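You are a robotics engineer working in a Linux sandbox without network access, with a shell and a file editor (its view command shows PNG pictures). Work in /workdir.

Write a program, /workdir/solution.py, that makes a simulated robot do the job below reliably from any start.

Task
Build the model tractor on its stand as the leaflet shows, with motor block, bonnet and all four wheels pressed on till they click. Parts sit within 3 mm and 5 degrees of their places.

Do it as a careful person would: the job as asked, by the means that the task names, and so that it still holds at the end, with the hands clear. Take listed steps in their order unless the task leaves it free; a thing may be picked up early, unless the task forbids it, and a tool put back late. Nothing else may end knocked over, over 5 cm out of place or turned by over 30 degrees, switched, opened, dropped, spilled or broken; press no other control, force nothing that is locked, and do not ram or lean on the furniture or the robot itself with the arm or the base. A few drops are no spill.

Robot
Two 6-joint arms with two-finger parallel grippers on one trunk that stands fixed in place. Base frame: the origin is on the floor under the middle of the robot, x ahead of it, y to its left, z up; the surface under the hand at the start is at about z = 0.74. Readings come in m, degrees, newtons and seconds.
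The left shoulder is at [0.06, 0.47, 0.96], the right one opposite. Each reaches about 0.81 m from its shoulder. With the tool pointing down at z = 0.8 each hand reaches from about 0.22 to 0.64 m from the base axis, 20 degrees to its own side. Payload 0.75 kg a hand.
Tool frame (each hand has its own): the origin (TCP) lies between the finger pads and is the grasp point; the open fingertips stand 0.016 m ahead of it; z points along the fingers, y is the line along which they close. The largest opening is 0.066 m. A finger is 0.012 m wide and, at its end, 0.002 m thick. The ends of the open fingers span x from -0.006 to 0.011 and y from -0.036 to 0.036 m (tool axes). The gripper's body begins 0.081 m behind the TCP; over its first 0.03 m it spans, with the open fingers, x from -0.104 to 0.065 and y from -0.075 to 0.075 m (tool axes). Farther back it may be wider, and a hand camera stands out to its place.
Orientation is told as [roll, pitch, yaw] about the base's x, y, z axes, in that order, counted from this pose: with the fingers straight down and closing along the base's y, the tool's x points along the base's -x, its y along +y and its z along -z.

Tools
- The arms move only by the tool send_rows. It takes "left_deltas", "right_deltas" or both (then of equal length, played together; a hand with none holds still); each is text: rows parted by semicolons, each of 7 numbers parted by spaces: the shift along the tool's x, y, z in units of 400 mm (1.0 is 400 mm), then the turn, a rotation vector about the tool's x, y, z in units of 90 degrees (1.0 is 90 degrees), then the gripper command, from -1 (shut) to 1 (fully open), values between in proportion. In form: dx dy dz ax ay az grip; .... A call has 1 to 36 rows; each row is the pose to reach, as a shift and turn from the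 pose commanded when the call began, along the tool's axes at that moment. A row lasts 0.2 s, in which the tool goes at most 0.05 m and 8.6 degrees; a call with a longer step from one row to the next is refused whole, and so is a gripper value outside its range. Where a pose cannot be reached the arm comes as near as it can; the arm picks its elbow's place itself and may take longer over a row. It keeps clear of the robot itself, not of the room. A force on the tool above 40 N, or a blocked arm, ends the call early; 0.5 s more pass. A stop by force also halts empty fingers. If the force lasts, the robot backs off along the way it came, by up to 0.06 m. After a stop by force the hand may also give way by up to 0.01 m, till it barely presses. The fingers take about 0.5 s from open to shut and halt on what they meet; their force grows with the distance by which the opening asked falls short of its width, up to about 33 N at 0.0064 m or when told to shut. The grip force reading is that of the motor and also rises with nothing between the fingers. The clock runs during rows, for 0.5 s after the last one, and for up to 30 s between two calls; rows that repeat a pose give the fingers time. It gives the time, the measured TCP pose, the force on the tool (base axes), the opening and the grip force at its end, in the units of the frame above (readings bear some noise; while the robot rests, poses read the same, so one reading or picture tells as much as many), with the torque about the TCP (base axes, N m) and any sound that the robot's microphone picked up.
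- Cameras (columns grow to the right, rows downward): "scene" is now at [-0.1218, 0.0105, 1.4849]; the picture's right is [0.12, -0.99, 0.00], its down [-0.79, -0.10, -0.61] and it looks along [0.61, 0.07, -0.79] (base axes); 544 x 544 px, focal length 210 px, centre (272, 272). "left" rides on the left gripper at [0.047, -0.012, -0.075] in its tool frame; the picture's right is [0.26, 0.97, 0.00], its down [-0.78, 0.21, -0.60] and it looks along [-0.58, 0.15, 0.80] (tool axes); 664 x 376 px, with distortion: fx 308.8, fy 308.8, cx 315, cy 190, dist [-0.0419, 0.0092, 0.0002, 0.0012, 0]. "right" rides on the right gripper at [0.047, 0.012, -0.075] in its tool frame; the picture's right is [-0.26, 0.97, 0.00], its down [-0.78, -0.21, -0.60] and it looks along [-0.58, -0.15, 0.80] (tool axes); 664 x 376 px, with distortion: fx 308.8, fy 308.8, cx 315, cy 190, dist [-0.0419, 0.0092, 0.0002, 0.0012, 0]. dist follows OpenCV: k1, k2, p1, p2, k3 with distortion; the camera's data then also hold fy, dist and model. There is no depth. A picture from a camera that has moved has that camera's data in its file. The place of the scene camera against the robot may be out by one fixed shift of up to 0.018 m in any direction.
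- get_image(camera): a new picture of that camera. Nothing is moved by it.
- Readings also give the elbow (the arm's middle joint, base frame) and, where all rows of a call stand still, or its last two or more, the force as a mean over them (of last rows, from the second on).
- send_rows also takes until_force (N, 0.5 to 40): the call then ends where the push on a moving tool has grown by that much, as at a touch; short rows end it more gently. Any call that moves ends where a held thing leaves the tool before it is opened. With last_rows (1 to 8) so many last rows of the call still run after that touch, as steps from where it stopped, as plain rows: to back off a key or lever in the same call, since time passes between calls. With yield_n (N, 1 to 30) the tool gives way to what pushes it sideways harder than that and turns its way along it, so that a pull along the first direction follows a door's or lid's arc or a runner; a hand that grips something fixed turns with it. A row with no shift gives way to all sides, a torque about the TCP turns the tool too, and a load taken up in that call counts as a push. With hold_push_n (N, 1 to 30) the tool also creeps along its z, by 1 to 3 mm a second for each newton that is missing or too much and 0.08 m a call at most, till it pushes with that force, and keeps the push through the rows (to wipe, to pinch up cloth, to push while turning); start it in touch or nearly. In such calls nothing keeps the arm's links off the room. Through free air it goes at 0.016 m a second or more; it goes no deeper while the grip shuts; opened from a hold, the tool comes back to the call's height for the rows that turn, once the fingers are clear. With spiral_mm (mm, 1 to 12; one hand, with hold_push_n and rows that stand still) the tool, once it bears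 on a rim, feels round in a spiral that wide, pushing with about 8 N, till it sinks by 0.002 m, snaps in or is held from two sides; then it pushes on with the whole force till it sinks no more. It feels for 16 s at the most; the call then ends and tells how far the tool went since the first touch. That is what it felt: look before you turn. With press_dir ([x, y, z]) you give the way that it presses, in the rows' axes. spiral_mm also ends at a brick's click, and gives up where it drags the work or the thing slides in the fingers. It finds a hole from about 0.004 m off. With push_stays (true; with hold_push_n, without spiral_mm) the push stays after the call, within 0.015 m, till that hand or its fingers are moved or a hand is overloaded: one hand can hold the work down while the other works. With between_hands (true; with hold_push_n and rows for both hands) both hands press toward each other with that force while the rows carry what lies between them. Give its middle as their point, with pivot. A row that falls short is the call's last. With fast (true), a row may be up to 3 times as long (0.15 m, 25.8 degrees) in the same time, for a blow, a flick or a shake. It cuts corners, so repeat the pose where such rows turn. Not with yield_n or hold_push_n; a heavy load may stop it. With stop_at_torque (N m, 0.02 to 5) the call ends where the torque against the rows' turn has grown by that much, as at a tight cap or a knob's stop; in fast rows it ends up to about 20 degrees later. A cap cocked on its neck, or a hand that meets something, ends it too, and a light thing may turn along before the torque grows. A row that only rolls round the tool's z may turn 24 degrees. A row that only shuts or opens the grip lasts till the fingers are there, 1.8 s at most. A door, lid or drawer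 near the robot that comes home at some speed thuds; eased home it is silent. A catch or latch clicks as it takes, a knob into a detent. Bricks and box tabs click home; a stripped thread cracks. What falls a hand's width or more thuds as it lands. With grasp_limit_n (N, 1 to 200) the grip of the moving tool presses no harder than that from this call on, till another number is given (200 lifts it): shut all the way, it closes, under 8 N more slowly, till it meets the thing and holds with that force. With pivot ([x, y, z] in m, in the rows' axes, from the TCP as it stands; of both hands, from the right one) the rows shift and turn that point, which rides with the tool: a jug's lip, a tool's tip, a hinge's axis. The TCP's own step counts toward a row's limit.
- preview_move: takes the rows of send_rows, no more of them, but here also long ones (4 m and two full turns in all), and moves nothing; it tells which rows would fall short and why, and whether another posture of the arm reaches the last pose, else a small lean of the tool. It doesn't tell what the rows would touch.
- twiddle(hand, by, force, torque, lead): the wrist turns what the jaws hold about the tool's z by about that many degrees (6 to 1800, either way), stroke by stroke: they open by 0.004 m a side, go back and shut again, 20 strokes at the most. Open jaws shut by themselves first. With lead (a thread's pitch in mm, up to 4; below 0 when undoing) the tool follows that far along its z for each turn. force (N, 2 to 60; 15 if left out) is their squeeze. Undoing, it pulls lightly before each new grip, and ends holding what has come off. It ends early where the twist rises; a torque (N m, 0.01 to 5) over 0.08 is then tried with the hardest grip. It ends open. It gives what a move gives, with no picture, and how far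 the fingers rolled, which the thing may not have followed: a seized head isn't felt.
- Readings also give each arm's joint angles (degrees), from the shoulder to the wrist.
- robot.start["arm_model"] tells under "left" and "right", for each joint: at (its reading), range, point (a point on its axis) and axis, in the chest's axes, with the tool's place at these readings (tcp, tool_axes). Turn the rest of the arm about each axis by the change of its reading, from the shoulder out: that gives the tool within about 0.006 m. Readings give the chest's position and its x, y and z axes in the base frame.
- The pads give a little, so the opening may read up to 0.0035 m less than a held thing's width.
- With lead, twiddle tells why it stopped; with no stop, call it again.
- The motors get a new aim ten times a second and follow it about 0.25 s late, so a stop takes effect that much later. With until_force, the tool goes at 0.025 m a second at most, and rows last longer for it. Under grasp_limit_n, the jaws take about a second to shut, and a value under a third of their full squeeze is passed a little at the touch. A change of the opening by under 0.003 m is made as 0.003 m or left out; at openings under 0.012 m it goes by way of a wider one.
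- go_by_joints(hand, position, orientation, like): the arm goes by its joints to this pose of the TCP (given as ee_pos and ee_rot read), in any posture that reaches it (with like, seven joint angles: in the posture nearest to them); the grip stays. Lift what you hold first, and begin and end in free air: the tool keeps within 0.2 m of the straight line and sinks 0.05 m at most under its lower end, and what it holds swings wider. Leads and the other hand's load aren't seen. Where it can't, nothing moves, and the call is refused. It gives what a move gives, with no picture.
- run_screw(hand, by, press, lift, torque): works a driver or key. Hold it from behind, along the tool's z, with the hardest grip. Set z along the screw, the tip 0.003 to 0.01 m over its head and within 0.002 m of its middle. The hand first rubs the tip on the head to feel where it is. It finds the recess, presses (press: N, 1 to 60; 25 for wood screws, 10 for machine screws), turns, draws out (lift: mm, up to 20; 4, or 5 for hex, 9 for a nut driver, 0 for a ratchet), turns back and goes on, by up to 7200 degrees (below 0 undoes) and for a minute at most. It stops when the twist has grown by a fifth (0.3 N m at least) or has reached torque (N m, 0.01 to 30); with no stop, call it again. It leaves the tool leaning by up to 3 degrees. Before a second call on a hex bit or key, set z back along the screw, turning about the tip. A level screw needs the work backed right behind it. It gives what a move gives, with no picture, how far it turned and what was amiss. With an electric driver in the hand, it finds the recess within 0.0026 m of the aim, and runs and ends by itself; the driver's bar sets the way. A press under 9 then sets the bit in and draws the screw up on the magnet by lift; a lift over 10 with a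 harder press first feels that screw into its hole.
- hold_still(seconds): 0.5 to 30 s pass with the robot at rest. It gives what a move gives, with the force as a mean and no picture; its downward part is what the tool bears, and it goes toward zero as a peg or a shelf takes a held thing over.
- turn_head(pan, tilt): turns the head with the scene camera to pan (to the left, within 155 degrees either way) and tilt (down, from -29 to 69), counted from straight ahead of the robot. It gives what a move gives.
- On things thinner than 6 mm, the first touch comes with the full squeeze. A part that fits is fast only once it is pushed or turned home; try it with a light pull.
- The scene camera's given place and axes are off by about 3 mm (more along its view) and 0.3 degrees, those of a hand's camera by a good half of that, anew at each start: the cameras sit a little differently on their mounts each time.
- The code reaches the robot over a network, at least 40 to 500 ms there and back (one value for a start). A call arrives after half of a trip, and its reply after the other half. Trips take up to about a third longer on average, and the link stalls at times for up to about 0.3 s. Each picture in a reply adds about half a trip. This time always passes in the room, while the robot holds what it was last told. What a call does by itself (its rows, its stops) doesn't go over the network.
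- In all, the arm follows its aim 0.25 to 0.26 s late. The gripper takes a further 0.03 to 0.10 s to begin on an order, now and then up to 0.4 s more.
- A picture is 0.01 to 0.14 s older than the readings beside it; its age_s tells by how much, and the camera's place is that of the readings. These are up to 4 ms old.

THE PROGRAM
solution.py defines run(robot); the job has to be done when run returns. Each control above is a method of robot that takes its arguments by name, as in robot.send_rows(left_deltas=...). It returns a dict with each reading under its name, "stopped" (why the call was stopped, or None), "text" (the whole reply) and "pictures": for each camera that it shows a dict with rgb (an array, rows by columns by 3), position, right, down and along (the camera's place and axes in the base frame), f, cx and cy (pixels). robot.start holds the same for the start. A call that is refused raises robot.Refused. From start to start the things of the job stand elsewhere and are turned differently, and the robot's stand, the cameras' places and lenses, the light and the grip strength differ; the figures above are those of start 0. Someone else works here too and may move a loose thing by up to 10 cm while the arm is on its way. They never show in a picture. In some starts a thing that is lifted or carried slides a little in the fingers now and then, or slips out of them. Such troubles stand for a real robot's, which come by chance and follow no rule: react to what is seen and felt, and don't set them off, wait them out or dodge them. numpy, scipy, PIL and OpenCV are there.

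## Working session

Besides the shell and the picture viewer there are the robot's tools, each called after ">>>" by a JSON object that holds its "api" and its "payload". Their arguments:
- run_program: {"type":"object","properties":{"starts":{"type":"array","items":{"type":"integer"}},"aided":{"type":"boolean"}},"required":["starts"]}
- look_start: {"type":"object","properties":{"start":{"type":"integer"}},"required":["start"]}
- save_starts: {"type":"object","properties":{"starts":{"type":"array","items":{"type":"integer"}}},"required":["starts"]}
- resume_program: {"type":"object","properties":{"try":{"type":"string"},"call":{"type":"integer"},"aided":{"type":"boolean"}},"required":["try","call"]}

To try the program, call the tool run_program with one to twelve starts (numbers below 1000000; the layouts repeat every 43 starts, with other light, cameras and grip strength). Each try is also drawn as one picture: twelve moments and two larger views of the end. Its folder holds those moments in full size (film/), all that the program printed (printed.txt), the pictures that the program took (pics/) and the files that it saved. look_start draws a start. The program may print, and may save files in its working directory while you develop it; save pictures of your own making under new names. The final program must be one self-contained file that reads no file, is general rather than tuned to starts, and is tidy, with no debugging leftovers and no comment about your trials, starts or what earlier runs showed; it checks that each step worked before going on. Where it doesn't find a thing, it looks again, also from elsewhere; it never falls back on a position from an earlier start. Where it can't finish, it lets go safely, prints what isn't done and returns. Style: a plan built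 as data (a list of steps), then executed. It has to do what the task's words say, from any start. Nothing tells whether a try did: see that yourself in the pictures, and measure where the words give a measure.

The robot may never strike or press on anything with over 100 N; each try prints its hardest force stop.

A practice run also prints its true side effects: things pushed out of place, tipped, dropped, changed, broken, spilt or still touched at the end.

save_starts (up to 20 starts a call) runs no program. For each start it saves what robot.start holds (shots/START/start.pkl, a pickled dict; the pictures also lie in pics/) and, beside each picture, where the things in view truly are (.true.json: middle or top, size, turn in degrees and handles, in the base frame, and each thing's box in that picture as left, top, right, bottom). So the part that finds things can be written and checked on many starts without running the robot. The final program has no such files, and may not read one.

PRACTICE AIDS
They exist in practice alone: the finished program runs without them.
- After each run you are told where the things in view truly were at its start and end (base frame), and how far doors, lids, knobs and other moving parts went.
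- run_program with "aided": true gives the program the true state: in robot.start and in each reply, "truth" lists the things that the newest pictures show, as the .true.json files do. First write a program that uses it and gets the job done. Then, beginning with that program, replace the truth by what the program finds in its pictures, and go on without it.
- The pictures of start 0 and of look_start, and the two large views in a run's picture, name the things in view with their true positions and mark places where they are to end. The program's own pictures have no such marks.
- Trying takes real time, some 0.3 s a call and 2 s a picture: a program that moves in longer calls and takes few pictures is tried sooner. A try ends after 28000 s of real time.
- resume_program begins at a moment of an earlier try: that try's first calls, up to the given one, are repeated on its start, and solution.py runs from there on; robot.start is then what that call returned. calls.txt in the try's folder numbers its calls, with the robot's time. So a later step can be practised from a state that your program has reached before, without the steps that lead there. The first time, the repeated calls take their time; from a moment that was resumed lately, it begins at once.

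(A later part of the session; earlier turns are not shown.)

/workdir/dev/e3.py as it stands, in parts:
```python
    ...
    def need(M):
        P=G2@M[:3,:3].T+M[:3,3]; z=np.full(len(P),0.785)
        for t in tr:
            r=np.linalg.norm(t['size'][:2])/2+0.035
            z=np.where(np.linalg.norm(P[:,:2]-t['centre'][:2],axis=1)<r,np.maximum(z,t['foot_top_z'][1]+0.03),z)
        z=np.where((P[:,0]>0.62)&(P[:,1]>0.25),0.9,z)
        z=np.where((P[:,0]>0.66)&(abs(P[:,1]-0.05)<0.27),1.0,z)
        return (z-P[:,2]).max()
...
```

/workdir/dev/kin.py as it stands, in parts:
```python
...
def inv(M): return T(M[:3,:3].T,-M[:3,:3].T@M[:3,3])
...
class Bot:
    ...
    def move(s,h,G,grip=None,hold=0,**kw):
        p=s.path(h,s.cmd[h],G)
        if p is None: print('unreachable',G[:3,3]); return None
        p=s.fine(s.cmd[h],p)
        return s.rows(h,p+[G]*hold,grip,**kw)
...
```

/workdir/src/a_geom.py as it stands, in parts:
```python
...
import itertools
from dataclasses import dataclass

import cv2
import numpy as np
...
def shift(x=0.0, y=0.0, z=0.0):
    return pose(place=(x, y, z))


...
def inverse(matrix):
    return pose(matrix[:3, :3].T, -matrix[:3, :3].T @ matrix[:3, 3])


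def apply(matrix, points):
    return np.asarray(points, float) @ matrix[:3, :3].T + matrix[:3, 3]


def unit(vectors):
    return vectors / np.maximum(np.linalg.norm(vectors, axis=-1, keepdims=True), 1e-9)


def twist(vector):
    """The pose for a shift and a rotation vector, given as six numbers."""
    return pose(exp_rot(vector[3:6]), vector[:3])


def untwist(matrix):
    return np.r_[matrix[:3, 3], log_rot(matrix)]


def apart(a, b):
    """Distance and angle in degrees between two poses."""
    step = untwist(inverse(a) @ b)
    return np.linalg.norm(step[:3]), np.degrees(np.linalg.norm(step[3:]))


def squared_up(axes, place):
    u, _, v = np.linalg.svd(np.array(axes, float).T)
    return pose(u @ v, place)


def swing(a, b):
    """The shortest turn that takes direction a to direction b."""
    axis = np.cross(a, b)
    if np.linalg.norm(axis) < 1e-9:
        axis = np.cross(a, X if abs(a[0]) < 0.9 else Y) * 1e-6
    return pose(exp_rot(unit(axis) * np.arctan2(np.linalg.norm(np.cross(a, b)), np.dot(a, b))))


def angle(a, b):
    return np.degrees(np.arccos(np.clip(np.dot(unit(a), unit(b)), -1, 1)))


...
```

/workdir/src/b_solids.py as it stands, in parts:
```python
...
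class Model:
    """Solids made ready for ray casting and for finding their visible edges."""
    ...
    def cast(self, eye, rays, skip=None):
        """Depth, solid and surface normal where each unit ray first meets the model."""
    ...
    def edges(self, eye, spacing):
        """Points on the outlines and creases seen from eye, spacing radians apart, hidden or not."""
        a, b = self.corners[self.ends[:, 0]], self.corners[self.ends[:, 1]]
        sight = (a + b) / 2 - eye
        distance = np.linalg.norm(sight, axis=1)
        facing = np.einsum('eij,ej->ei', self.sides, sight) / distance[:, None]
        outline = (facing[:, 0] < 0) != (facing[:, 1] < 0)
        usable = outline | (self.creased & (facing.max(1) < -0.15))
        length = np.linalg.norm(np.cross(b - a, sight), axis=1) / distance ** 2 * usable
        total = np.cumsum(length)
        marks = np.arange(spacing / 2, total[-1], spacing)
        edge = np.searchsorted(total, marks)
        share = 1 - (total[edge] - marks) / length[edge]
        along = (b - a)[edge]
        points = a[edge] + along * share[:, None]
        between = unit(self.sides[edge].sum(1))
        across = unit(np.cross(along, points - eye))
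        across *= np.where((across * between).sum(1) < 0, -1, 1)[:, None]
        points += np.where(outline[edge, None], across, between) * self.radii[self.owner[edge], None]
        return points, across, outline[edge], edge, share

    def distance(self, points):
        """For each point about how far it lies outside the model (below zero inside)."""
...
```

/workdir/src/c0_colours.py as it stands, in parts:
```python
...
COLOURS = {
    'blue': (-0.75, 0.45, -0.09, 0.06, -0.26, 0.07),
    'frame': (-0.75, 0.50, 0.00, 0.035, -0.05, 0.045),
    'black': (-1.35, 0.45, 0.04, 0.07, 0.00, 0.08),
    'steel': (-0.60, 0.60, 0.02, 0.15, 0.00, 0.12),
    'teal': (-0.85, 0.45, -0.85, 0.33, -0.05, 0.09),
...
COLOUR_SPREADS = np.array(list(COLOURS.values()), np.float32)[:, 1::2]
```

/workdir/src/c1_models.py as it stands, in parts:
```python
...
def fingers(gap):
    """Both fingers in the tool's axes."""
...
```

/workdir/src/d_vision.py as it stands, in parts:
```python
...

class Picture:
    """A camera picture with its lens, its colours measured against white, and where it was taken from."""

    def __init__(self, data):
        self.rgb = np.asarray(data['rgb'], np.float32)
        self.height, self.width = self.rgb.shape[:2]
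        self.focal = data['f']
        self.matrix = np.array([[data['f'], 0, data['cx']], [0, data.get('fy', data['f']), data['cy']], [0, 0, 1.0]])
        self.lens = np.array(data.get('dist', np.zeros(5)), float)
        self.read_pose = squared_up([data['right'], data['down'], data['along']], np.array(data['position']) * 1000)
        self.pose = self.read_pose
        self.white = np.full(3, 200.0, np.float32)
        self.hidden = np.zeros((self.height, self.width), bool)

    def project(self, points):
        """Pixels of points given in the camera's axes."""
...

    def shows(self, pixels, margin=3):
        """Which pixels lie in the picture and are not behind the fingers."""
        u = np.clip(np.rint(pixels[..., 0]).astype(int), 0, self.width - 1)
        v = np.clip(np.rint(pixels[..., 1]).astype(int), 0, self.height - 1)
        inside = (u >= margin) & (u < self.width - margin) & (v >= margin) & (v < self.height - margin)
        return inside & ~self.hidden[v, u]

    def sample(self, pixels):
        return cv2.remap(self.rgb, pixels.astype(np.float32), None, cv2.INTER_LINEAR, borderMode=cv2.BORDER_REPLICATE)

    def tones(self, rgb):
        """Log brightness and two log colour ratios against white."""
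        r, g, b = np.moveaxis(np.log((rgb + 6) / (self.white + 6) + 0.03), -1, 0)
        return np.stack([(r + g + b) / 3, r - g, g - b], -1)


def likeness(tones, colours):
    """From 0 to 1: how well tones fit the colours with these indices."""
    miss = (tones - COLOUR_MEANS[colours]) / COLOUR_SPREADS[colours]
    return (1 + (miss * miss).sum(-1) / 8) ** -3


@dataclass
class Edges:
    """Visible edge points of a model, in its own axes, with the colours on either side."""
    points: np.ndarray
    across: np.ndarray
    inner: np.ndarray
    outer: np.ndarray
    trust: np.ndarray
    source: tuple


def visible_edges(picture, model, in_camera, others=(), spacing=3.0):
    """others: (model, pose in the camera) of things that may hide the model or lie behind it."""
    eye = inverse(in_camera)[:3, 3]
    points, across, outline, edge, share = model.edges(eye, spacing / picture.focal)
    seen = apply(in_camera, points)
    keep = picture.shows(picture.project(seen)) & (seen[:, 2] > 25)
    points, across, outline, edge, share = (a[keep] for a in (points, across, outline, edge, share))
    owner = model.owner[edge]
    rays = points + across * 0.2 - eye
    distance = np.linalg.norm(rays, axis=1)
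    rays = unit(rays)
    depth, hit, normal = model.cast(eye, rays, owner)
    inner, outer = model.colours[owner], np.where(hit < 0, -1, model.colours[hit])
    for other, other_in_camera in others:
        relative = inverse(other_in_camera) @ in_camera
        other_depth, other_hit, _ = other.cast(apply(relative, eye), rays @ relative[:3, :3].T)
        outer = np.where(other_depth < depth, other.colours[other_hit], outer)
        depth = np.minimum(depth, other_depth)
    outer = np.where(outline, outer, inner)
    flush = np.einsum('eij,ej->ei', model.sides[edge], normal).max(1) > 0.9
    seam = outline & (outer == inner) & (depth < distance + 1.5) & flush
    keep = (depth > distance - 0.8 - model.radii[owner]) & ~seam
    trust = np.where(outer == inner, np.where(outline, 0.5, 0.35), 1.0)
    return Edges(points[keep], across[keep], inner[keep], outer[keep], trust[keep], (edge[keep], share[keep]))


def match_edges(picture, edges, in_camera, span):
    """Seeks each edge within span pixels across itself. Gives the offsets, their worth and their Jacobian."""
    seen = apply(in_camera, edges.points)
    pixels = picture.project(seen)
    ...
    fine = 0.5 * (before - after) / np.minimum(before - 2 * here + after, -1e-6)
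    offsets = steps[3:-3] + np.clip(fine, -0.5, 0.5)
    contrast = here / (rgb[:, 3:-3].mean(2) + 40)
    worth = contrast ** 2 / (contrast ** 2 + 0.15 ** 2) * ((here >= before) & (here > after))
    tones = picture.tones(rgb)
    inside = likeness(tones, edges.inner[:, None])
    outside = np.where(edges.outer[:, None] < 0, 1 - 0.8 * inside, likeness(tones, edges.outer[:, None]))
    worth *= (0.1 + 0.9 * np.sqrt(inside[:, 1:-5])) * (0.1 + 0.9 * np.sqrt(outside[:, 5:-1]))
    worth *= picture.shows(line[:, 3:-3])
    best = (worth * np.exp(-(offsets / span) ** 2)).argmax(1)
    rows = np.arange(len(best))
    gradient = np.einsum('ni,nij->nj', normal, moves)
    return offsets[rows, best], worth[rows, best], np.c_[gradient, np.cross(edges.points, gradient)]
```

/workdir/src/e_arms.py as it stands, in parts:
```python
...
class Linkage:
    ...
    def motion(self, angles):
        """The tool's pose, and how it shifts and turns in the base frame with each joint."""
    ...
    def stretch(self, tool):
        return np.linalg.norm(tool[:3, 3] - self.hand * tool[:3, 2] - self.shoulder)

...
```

```bash
cd /workdir; cat >> src/a_geom.py <<'E'


def adjoint(matrix):
    """Carries a twist from the axes of a pose into the axes in which that pose is given."""
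    rotation = matrix[:3, :3]
    return np.block([[rotation, np.cross(matrix[:3, 3], rotation.T).T], [np.zeros((3, 3)), rotation]])


def spread(mm, degrees):
    """The covariance of a twist; each of the two may be one number or three."""
    return np.diag(np.r_[np.broadcast_to(mm, 3), np.radians(np.broadcast_to(degrees, 3))] ** 2)


def moved(matrix, step):
    return shift(*step) @ matrix


def between(a, b, share):
    return a @ twist(untwist(inverse(a) @ b) * share)
E
python3 - <<'E'
s=open('/workdir/src/b_solids.py').read()
s=s.replace("between = unit(self.sides[edge].sum(1))","bisector = unit(self.sides[edge].sum(1))").replace("(across * between)","(across * bisector)").replace("across, between)","across, bisector)")
s+='''
    @cached_property
    def shell(self):
        """Points all over the model's surface."""
        a, b = self.corners[self.ends[:, 0]], self.corners[self.ends[:, 1]]
        a, b = (end + unit(self.sides.sum(1)) * self.radii[self.owner, None] for end in (a, b))
        edges = np.vstack([np.linspace(p, q, 2 + int(np.linalg.norm(q - p) / 2.5)) for p, q in zip(a, b)])
        axes = [np.arange(low + 1, high, 4.0) for low, high in zip(edges.min(0), edges.max(0))]
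        grid = np.array(np.meshgrid(*axes)).reshape(3, -1).T
        points = np.vstack([edges[self.distance(edges) > -0.5], grid[abs(self.distance(grid) + 2) < 2]])
        return points[np.unique(np.rint(points / 2), axis=0, return_index=True)[1]]
'''
open('/workdir/src/b_solids.py','w').write(s)
s=open('/workdir/src/a_geom.py').read()
s=s.replace("from dataclasses import dataclass\n","from dataclasses import dataclass\nfrom functools import cached_property, lru_cache\n")
open('/workdir/src/a_geom.py','w').write(s)
s=open('/workdir/src/d_vision.py').read()
s=s.replace("self.hidden = np.zeros((self.height, self.width), bool)","self.fingers = np.full((self.height, self.width), np.inf, np.float32)")
s=s.replace('''    def shows(self, pixels, margin=3):
        """Which pixels lie in the picture and are not behind the fingers."""''','''    def shows(self, pixels, distance=1000.0, margin=3):
        """Which pixels lie in the picture and, at that distance, are not behind the fingers."""''')
s=s.replace("inside & ~self.hidden[v, u]","inside & (self.fingers[v, u] > distance)")
s=s.replace("picture.shows(picture.project(seen)) &","picture.shows(picture.project(seen), np.linalg.norm(seen, axis=1) - 1.5) &")
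s=s.replace("picture.shows(line[:, 3:-3])","picture.shows(line[:, 3:-3], np.linalg.norm(seen, axis=1)[:, None] - 1.5)")
s=s.replace('''    def sample(self, pixels):''','''    def pixels_of(self, points):
        return self.project(apply(inverse(self.pose), points))

    def ground(self, pixels, height=TABLE):
        """Where the rays through these pixels meet a level plane."""
        rays = self.rays(pixels) @ self.pose[:3, :3].T
        return self.pose[:3, 3] + rays * ((height - self.pose[2, 3]) / np.minimum(rays[:, 2:], -0.01))

    def grid(self, step):
        return np.mgrid[step // 2:self.height:step, step // 2:self.width:step][::-1].transpose(1, 2, 0)

    def sample(self, pixels):''')
s=s.replace("\n\nclass Picture:","\nTABLE, BOARD = 740.0, 749.0\n\n\nclass Picture:",1)
s+='''

@dataclass
class Fit:
    """A model's pose in the camera, how firmly the edges hold it, and the share of them that was found."""
    in_camera: np.ndarray
    information: np.ndarray
    support: float
    edges: int


def fit_edges(picture, model, expected, covariance, spans, start=None, others=()):
    """Draws the model onto the picture's edges, held toward the expected pose by the covariance."""
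    fit = Fit(expected if start is None else start, np.zeros((6, 6)), 0.0, 0)
    prior = np.linalg.inv(covariance)
    for span in spans:
        edges = visible_edges(picture, model, fit.in_camera, others)
        if len(edges.points) < 8:
            return Fit(fit.in_camera, np.zeros((6, 6)), 0.0, 0)
        offsets, worth, jacobian = match_edges(picture, edges, fit.in_camera, span)
        worth = worth * edges.trust
        pull = prior @ untwist(inverse(fit.in_camera) @ expected)
        step = np.zeros(6)
        for pass_number in range(1, 6):
            weights = worth / (1 + ((offsets - jacobian @ step) / max(0.8, span / pass_number)) ** 2) ** 2
            weights *= 2 / np.sqrt(1 + weights.sum() / 4)
            information = (jacobian.T * weights) @ jacobian
            step = np.linalg.solve(information + prior + spread(0.1, 60), (jacobian.T * weights) @ offsets + pull)
        found = worth * np.exp(-(offsets - jacobian @ step) ** 2 / 1.5)
        fit = Fit(fit.in_camera @ twist(step), information, found.sum() / edges.trust.sum(), len(worth))
    return fit


# ---------------------------------------------------------------- searching a picture


def edge_field(image, scale):
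    """Edge strength from 0 to 1 as a vector at twice the edge's angle."""
    across, down = (cv2.Sobel(image, cv2.CV_32F, dx, 1 - dx, scale=0.25) for dx in (1, 0))
    strength = (across * across + down * down).sum(2) + scale ** 2
    return np.dstack([(across * across - down * down).sum(2), 2 * (across * down).sum(2)]) / strength[..., None]


class Window:
    """The picture round one line of sight, as evidence for each colour and for edges."""

    def __init__(self, picture, centre, half_width, cell):
        self.axes, self.cell = swing(Z, unit(centre)), cell
        self.half, self.pitch = int(half_width / cell), cell / np.linalg.norm(centre)
        steps = np.arange(-self.half, self.half + 1) * self.pitch
        self.rays = apply(self.axes, unit(np.dstack([*np.meshgrid(steps, steps), np.ones((len(steps),) * 2)])))
        pixels = picture.project(self.rays * 1000)
        blurred = cv2.GaussianBlur(picture.rgb, (0, 0), max(0.5, 0.45 * self.pitch * picture.focal))
        rgb = cv2.remap(blurred, pixels.astype(np.float32), None, cv2.INTER_LINEAR)
        shown = cv2.erode(picture.shows(pixels, np.linalg.norm(centre)).astype(np.float32), None)[..., None]
        fits = likeness(picture.tones(rgb)[:, :, None], np.arange(len(COLOURS))) * COLOUR_PEAKS
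        self.evidence = (np.log((fits + 0.02) / (fits[..., -2:].max(2, keepdims=True) + 0.02)) * shown).astype(np.float32)
        self.edges = cv2.GaussianBlur(edge_field(np.log(rgb + 40), 0.15) * shown, (0, 0), 0.7)

    def match(self, model, in_camera, slide=True):
        """The best score for the model, slid across the window if asked, and its pose there."""
        middle = apply(in_camera, model.middle)
        reach = min(self.half, int(model.reach / np.linalg.norm(middle) / self.pitch) + 3) if slide else self.half
        if slide:
            in_camera = swing(unit(middle), self.axes[:3, 2]) @ in_camera
        rays = self.rays[self.half - reach:self.half + reach + 1, self.half - reach:self.half + reach + 1]
        _, hit, normal = model.cast(inverse(in_camera)[:3, 3], rays.reshape(-1, 3) @ in_camera[:3, :3])
        colour = np.where(hit < 0, -1, model.colours[hit]).reshape(rays.shape[:2])
        used = np.unique(model.colours)
        layers = (colour[..., None] == used).astype(np.float32)
        drawing = np.dstack([layers, 0.25 * normal.reshape(rays.shape) * (colour[..., None] >= 0)]).astype(np.float32)
        template = np.dstack([layers * self.cell ** 2, edge_field(drawing, 0.4) * self.cell * 12])
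        image = np.dstack([self.evidence[..., used], self.edges])
        scores = sum(cv2.matchTemplate(image[..., i], template[..., i], cv2.TM_CCORR) for i in range(image.shape[2]))
        row, column = np.unravel_index(scores.argmax(), scores.shape)
        return scores.max(), swing(self.axes[:3, 2], self.rays[row + reach, column + reach]) @ in_camera
'''
open('/workdir/src/d_vision.py','w').write(s)
open('/workdir/src/c0_colours.py','a').write("COLOUR_PEAKS = (COLOUR_SPREADS[-1].prod() / COLOUR_SPREADS.prod(1)) ** 0.25\n")
E
cat >> src/e_arms.py <<'E'

    def reaches(self, tool):
        angles = self.angles(tool)
        return (200 < self.stretch(tool) < self.upper + self.fore - 14 and angles[4] > 0.2
                and (angles > self.lowest + 0.14).all() and (angles < self.highest - 0.14).all())


# ---------------------------------------------------------------- what the robot believes


class Belief:
    """A Kalman filter over the arms' errors, the cameras' mounts and the poses of the things."""
    SIZE = 180

    def __init__(self):
        self.members = []
        self.covariance = np.zeros((self.SIZE, self.SIZE))

    def enrol(self, member, covariance):
        first = self.members[-1].slot.stop if self.members else 0
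        member.belief, member.slot = self, slice(first, first + len(covariance))
        self.members.append(member)
        self.covariance[member.slot, member.slot] = covariance

    def rewrite(self, slot, rows, noise):
        """Makes one member's error a linear function of all errors, plus fresh noise."""
        change = np.eye(self.SIZE)
        change[slot] = rows
        self.covariance = change @ self.covariance @ change.T
        self.covariance[slot, slot] += noise

    def relation(self, viewer, frame):
        """The pose of frame in viewer, its covariance and how it depends on all errors."""
        (viewer_pose, viewer_rows), (frame_pose, frame_rows) = viewer.linearised(), frame.linearised()
        relative = inverse(viewer_pose) @ frame_pose
        rows = frame_rows - adjoint(inverse(relative)) @ viewer_rows
        return relative, rows @ self.covariance @ rows.T + spread(0.05, 0.03), rows

    def absorb(self, viewer, frame, fit):
        """Takes in a fit that was made against the relation of these two."""
        expected, prior, rows = self.relation(viewer, frame)
        gain = self.covariance @ rows.T @ np.linalg.inv(prior)
        posterior = np.linalg.inv(np.linalg.inv(prior) + fit.information)
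        self.covariance = self.covariance - gain @ (prior - posterior) @ gain.T
        self.covariance = (self.covariance + self.covariance.T) / 2
        corrections = gain @ untwist(inverse(expected) @ fit.in_camera)
        for member in self.members:
            member.correct(corrections[member.slot])


class Frame:
    """An estimated pose that rides on a parent (an arm or another frame) or stands on the table."""

    def __init__(self, belief, parent, local, covariance):
        self.parent, self.local = parent, local
        belief.enrol(self, covariance)

    @property
    def pose(self):
        return self.parent.pose @ self.local if self.parent else self.local

    def linearised(self):
        rows = np.zeros((6, Belief.SIZE))
        if self.parent:
            rows = adjoint(inverse(self.local)) @ self.parent.linearised()[1]
        rows[:, self.slot] += np.eye(6)
        return self.pose, rows

    def correct(self, step):
        self.local = self.local @ twist(step)

    def own(self, covariance, axes):
        """A covariance that is given in other axes, in the frame's own."""
        carry = adjoint(inverse(self.pose) @ axes)
        return carry @ covariance @ carry.T

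    def loosen(self, covariance, axes):
        self.belief.covariance[self.slot, self.slot] += self.own(covariance, axes)

    def restart(self, parent, local, covariance, axes):
        self.parent, self.local = parent, local
        self.belief.rewrite(self.slot, 0, self.own(covariance, axes))

    def hand_to(self, parent):
        """The frame stays where it is and rides on another parent from now on."""
        where, rows = self.linearised()
        self.parent, self.local = parent, inverse(parent.pose) @ where if parent else where
        if parent:
            rows = rows - adjoint(inverse(self.local)) @ parent.linearised()[1]
        self.belief.rewrite(self.slot, rows, 0)


# ---------------------------------------------------------------- the robot

WIDEST = 66.0


def read_tool(readings, name):
    rotation = Rotation.from_euler('xyz', readings[name + '_ee_rot'], degrees=True).as_matrix()
    return pose(rotation @ np.diag([-1.0, 1, -1]), np.array(readings[name + '_ee_pos']) * 1000)


@lru_cache(maxsize=None)
def finger_model(gap):
    return Model(fingers(gap))


@lru_cache(maxsize=None)
def hand_model(gap):
    return Model(hand(gap))


class Arm(Linkage):
    """One arm. Its true joint angles are the read ones plus a fixed offset and a wobble that changes with posture."""
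    OFFSET = np.radians([1.0, 1.0, 1.0, 3.5, 3.5, 3.5])
    WOBBLE = np.radians([0.06, 0.12, 0.15, 0.3, 0.3, 0.3])

    def __init__(self, name, start, belief):
        super().__init__(start['arm_model'][name], squared_up(start['chest axes'], np.array(start['chest position']) * 1000))
        self.name, self.side = name, np.sign(self.shoulder[1])
        self.aim, self.aim_exact = read_tool(start, name), True
        self.read = self.angles(self.aim)
        self.errors, self.lag = np.zeros((2, 6)), np.zeros(6)
        self.opening, self.cast = WIDEST, np.array([1.03, 1.0, 0.96])
        belief.enrol(self, np.diag(np.r_[self.OFFSET, self.WOBBLE] ** 2))
        self.camera = Frame(belief, self, inverse(self.aim) @ Picture(start['pictures'][name]).read_pose, spread(1.7, 0.18))
        self.update(start)

    @property
    def joints(self):
        return self.read + self.errors.sum(0)

    @property
    def pose(self):
        return self.tool(self.joints)

    def linearised(self):
        tool, jacobian = self.motion(self.joints)
        rows = np.zeros((6, Belief.SIZE))
        rows[:, self.slot] = np.tile(np.kron(np.eye(2), tool[:3, :3].T) @ jacobian, 2)
        return tool, rows

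    def correct(self, step):
        self.errors += step.reshape(2, 6)

    def update(self, readings):
        read = self.angles(read_tool(readings, self.name))
        kept = np.exp(-abs(read - self.read).sum())
        wobble = slice(self.slot.start + 6, self.slot.stop)
        self.belief.rewrite(wobble, np.eye(Belief.SIZE)[wobble] * kept, np.diag(self.WOBBLE ** 2) * (1 - kept ** 2))
        self.errors[1] *= kept
        self.read, self.gap = read, readings[self.name + '_finger_gap'] * 1000
        self.force = np.array(readings[self.name + '_ft_force'])

    def order_for(self, joints):
        """The joint angles to command so that the arm comes to rest at these."""
        return joints - self.errors.sum(0) + self.lag

    def rows(self, aims):
        steps = [untwist(inverse(self.aim) @ aim) / ([400] * 3 + [np.pi / 2] * 3) for aim in aims]
        return '; '.join(' '.join(f'{value:.6f}' for value in (*step, self.opening / WIDEST * 2 - 1)) for step in steps)

    def aims_through(self, orders, pace):
        """Commanded poses, one a row, along a path in joint space; pace is the longest step in mm."""
        aims, before = [], self.angles(self.aim)
        for order in orders:
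            samples = [self.tool(joints) for joints in np.linspace(before, order, 5)]
            mm, degrees = 4 * np.max([apart(a, b) for a, b in zip(samples, samples[1:])], axis=0)
            count = max(1, int(np.ceil(max(mm / pace, degrees / 7.5, abs(order - before).max() / 0.2))))
            aims += [self.tool(joints) for joints in np.linspace(before, order, count + 1)[1:]]
            before = order
        return aims


class Rig:
    """The robot's controls, with the book-keeping that they need."""

    def __init__(self, robot):
        self.robot, self.belief, self.heard = robot, Belief(), ''
        self.arms = self.left, self.right = [Arm(name, robot.start, self.belief) for name in ('left', 'right')]

    def other(self, arm):
        return self.right if arm is self.left else self.left

    def note(self, reply):
        for arm in self.arms:
            arm.update(reply)
        self.reply = reply
        return reply['stopped']

    def play(self, paths, **options):
        """Sends commanded poses, given for each arm that is to move. True if the motion was stopped."""
        length = max(map(len, paths.values()))
        paths = {arm: aims + aims[-1:] * (length - len(aims)) for arm, aims in paths.items()}
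        for first in range(0, length, 36):
            pieces = {arm: aims[first:first + 36] for arm, aims in paths.items()}
            stopped = self.note(self.robot.send_rows(**{arm.name + '_deltas': arm.rows(aims) for arm, aims in pieces.items()},
                                                     **options))
            for arm, aims in pieces.items():
                if stopped:
                    line = [between(a, b, share) for a, b in zip([arm.aim] + aims, aims) for share in np.arange(0, 1, 0.1)]
                    reached = arm.tool(arm.read)[:3, 3]
                    arm.aim, arm.aim_exact = min(line, key=lambda aim: np.linalg.norm(aim[:3, 3] - reached)), False
                else:
                    arm.aim = aims[-1]
            if stopped:
                return True
        return False

    def follow(self, arm, path, pace=42.0, **options):
        """Moves through a list of true joint angles."""
        return self.play({arm: arm.aims_through([arm.order_for(joints) for joints in path], pace)}, **options)

    def grip(self, arm, opening):
        arm.opening = min(opening, WIDEST)
        self.play({arm: [arm.aim]})

    def resync(self, arm):
        """After a stop the commanded pose is known only roughly; an absolute move in free air makes it exact."""
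        if not arm.aim_exact:
            angles = Rotation.from_matrix(arm.aim[:3, :3] @ np.diag([-1.0, 1, -1])).as_euler('xyz', degrees=True)
            arm.aim_exact = not self.note(self.robot.go_by_joints(
                hand=arm.name, position=list(arm.aim[:3, 3] / 1000), orientation=list(angles)))

    def picture(self, arm):
        return self.develop(arm, Picture(self.robot.get_image(camera=arm.name)['pictures'][arm.name]))

    def develop(self, arm, picture):
        """Gives a picture its pose, the fingers' place in it and the table's white."""
        picture.pose, mount = arm.camera.pose, arm.camera.local
        grid = picture.grid(2)
        rays = picture.rays(grid) @ mount[:3, :3].T
        depth = finger_model(round(arm.gap, 1)).cast(mount[:3, 3], rays)[0].reshape(grid.shape[:2]).astype(np.float32)
        picture.fingers = cv2.erode(cv2.resize(depth, picture.rgb.shape[1::-1], interpolation=cv2.INTER_NEAREST),
                                    np.ones((5, 5)))
        grid = picture.grid(6).reshape(-1, 2)
        x, y, _ = picture.ground(grid).T
        column, row = grid[picture.shows(grid) & (x > 260) & (x < 660) & (abs(y) < 480)].T
        if len(row) > 50:
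            rgb = cv2.blur(picture.rgb, (3, 3))[row, column]
            red = rgb[:, 0] / arm.cast[0]
            picture.white = (arm.cast * np.percentile(red[red > 0.5 * np.percentile(red, 93)], 60)).astype(np.float32)
            bright, red_over_green, green_over_blue = picture.tones(rgb).T
            table = rgb[(bright > -0.25) & (abs(red_over_green) < 0.08) & (abs(green_over_blue) < 0.1) & (rgb.max(1) < 250)]
            if len(table) > 100:
                arm.cast += (np.median(table / table[:, 1:2], axis=0) - arm.cast) * len(table) / (len(table) + 1000)
        return picture
E
```

```text
(no output)
```

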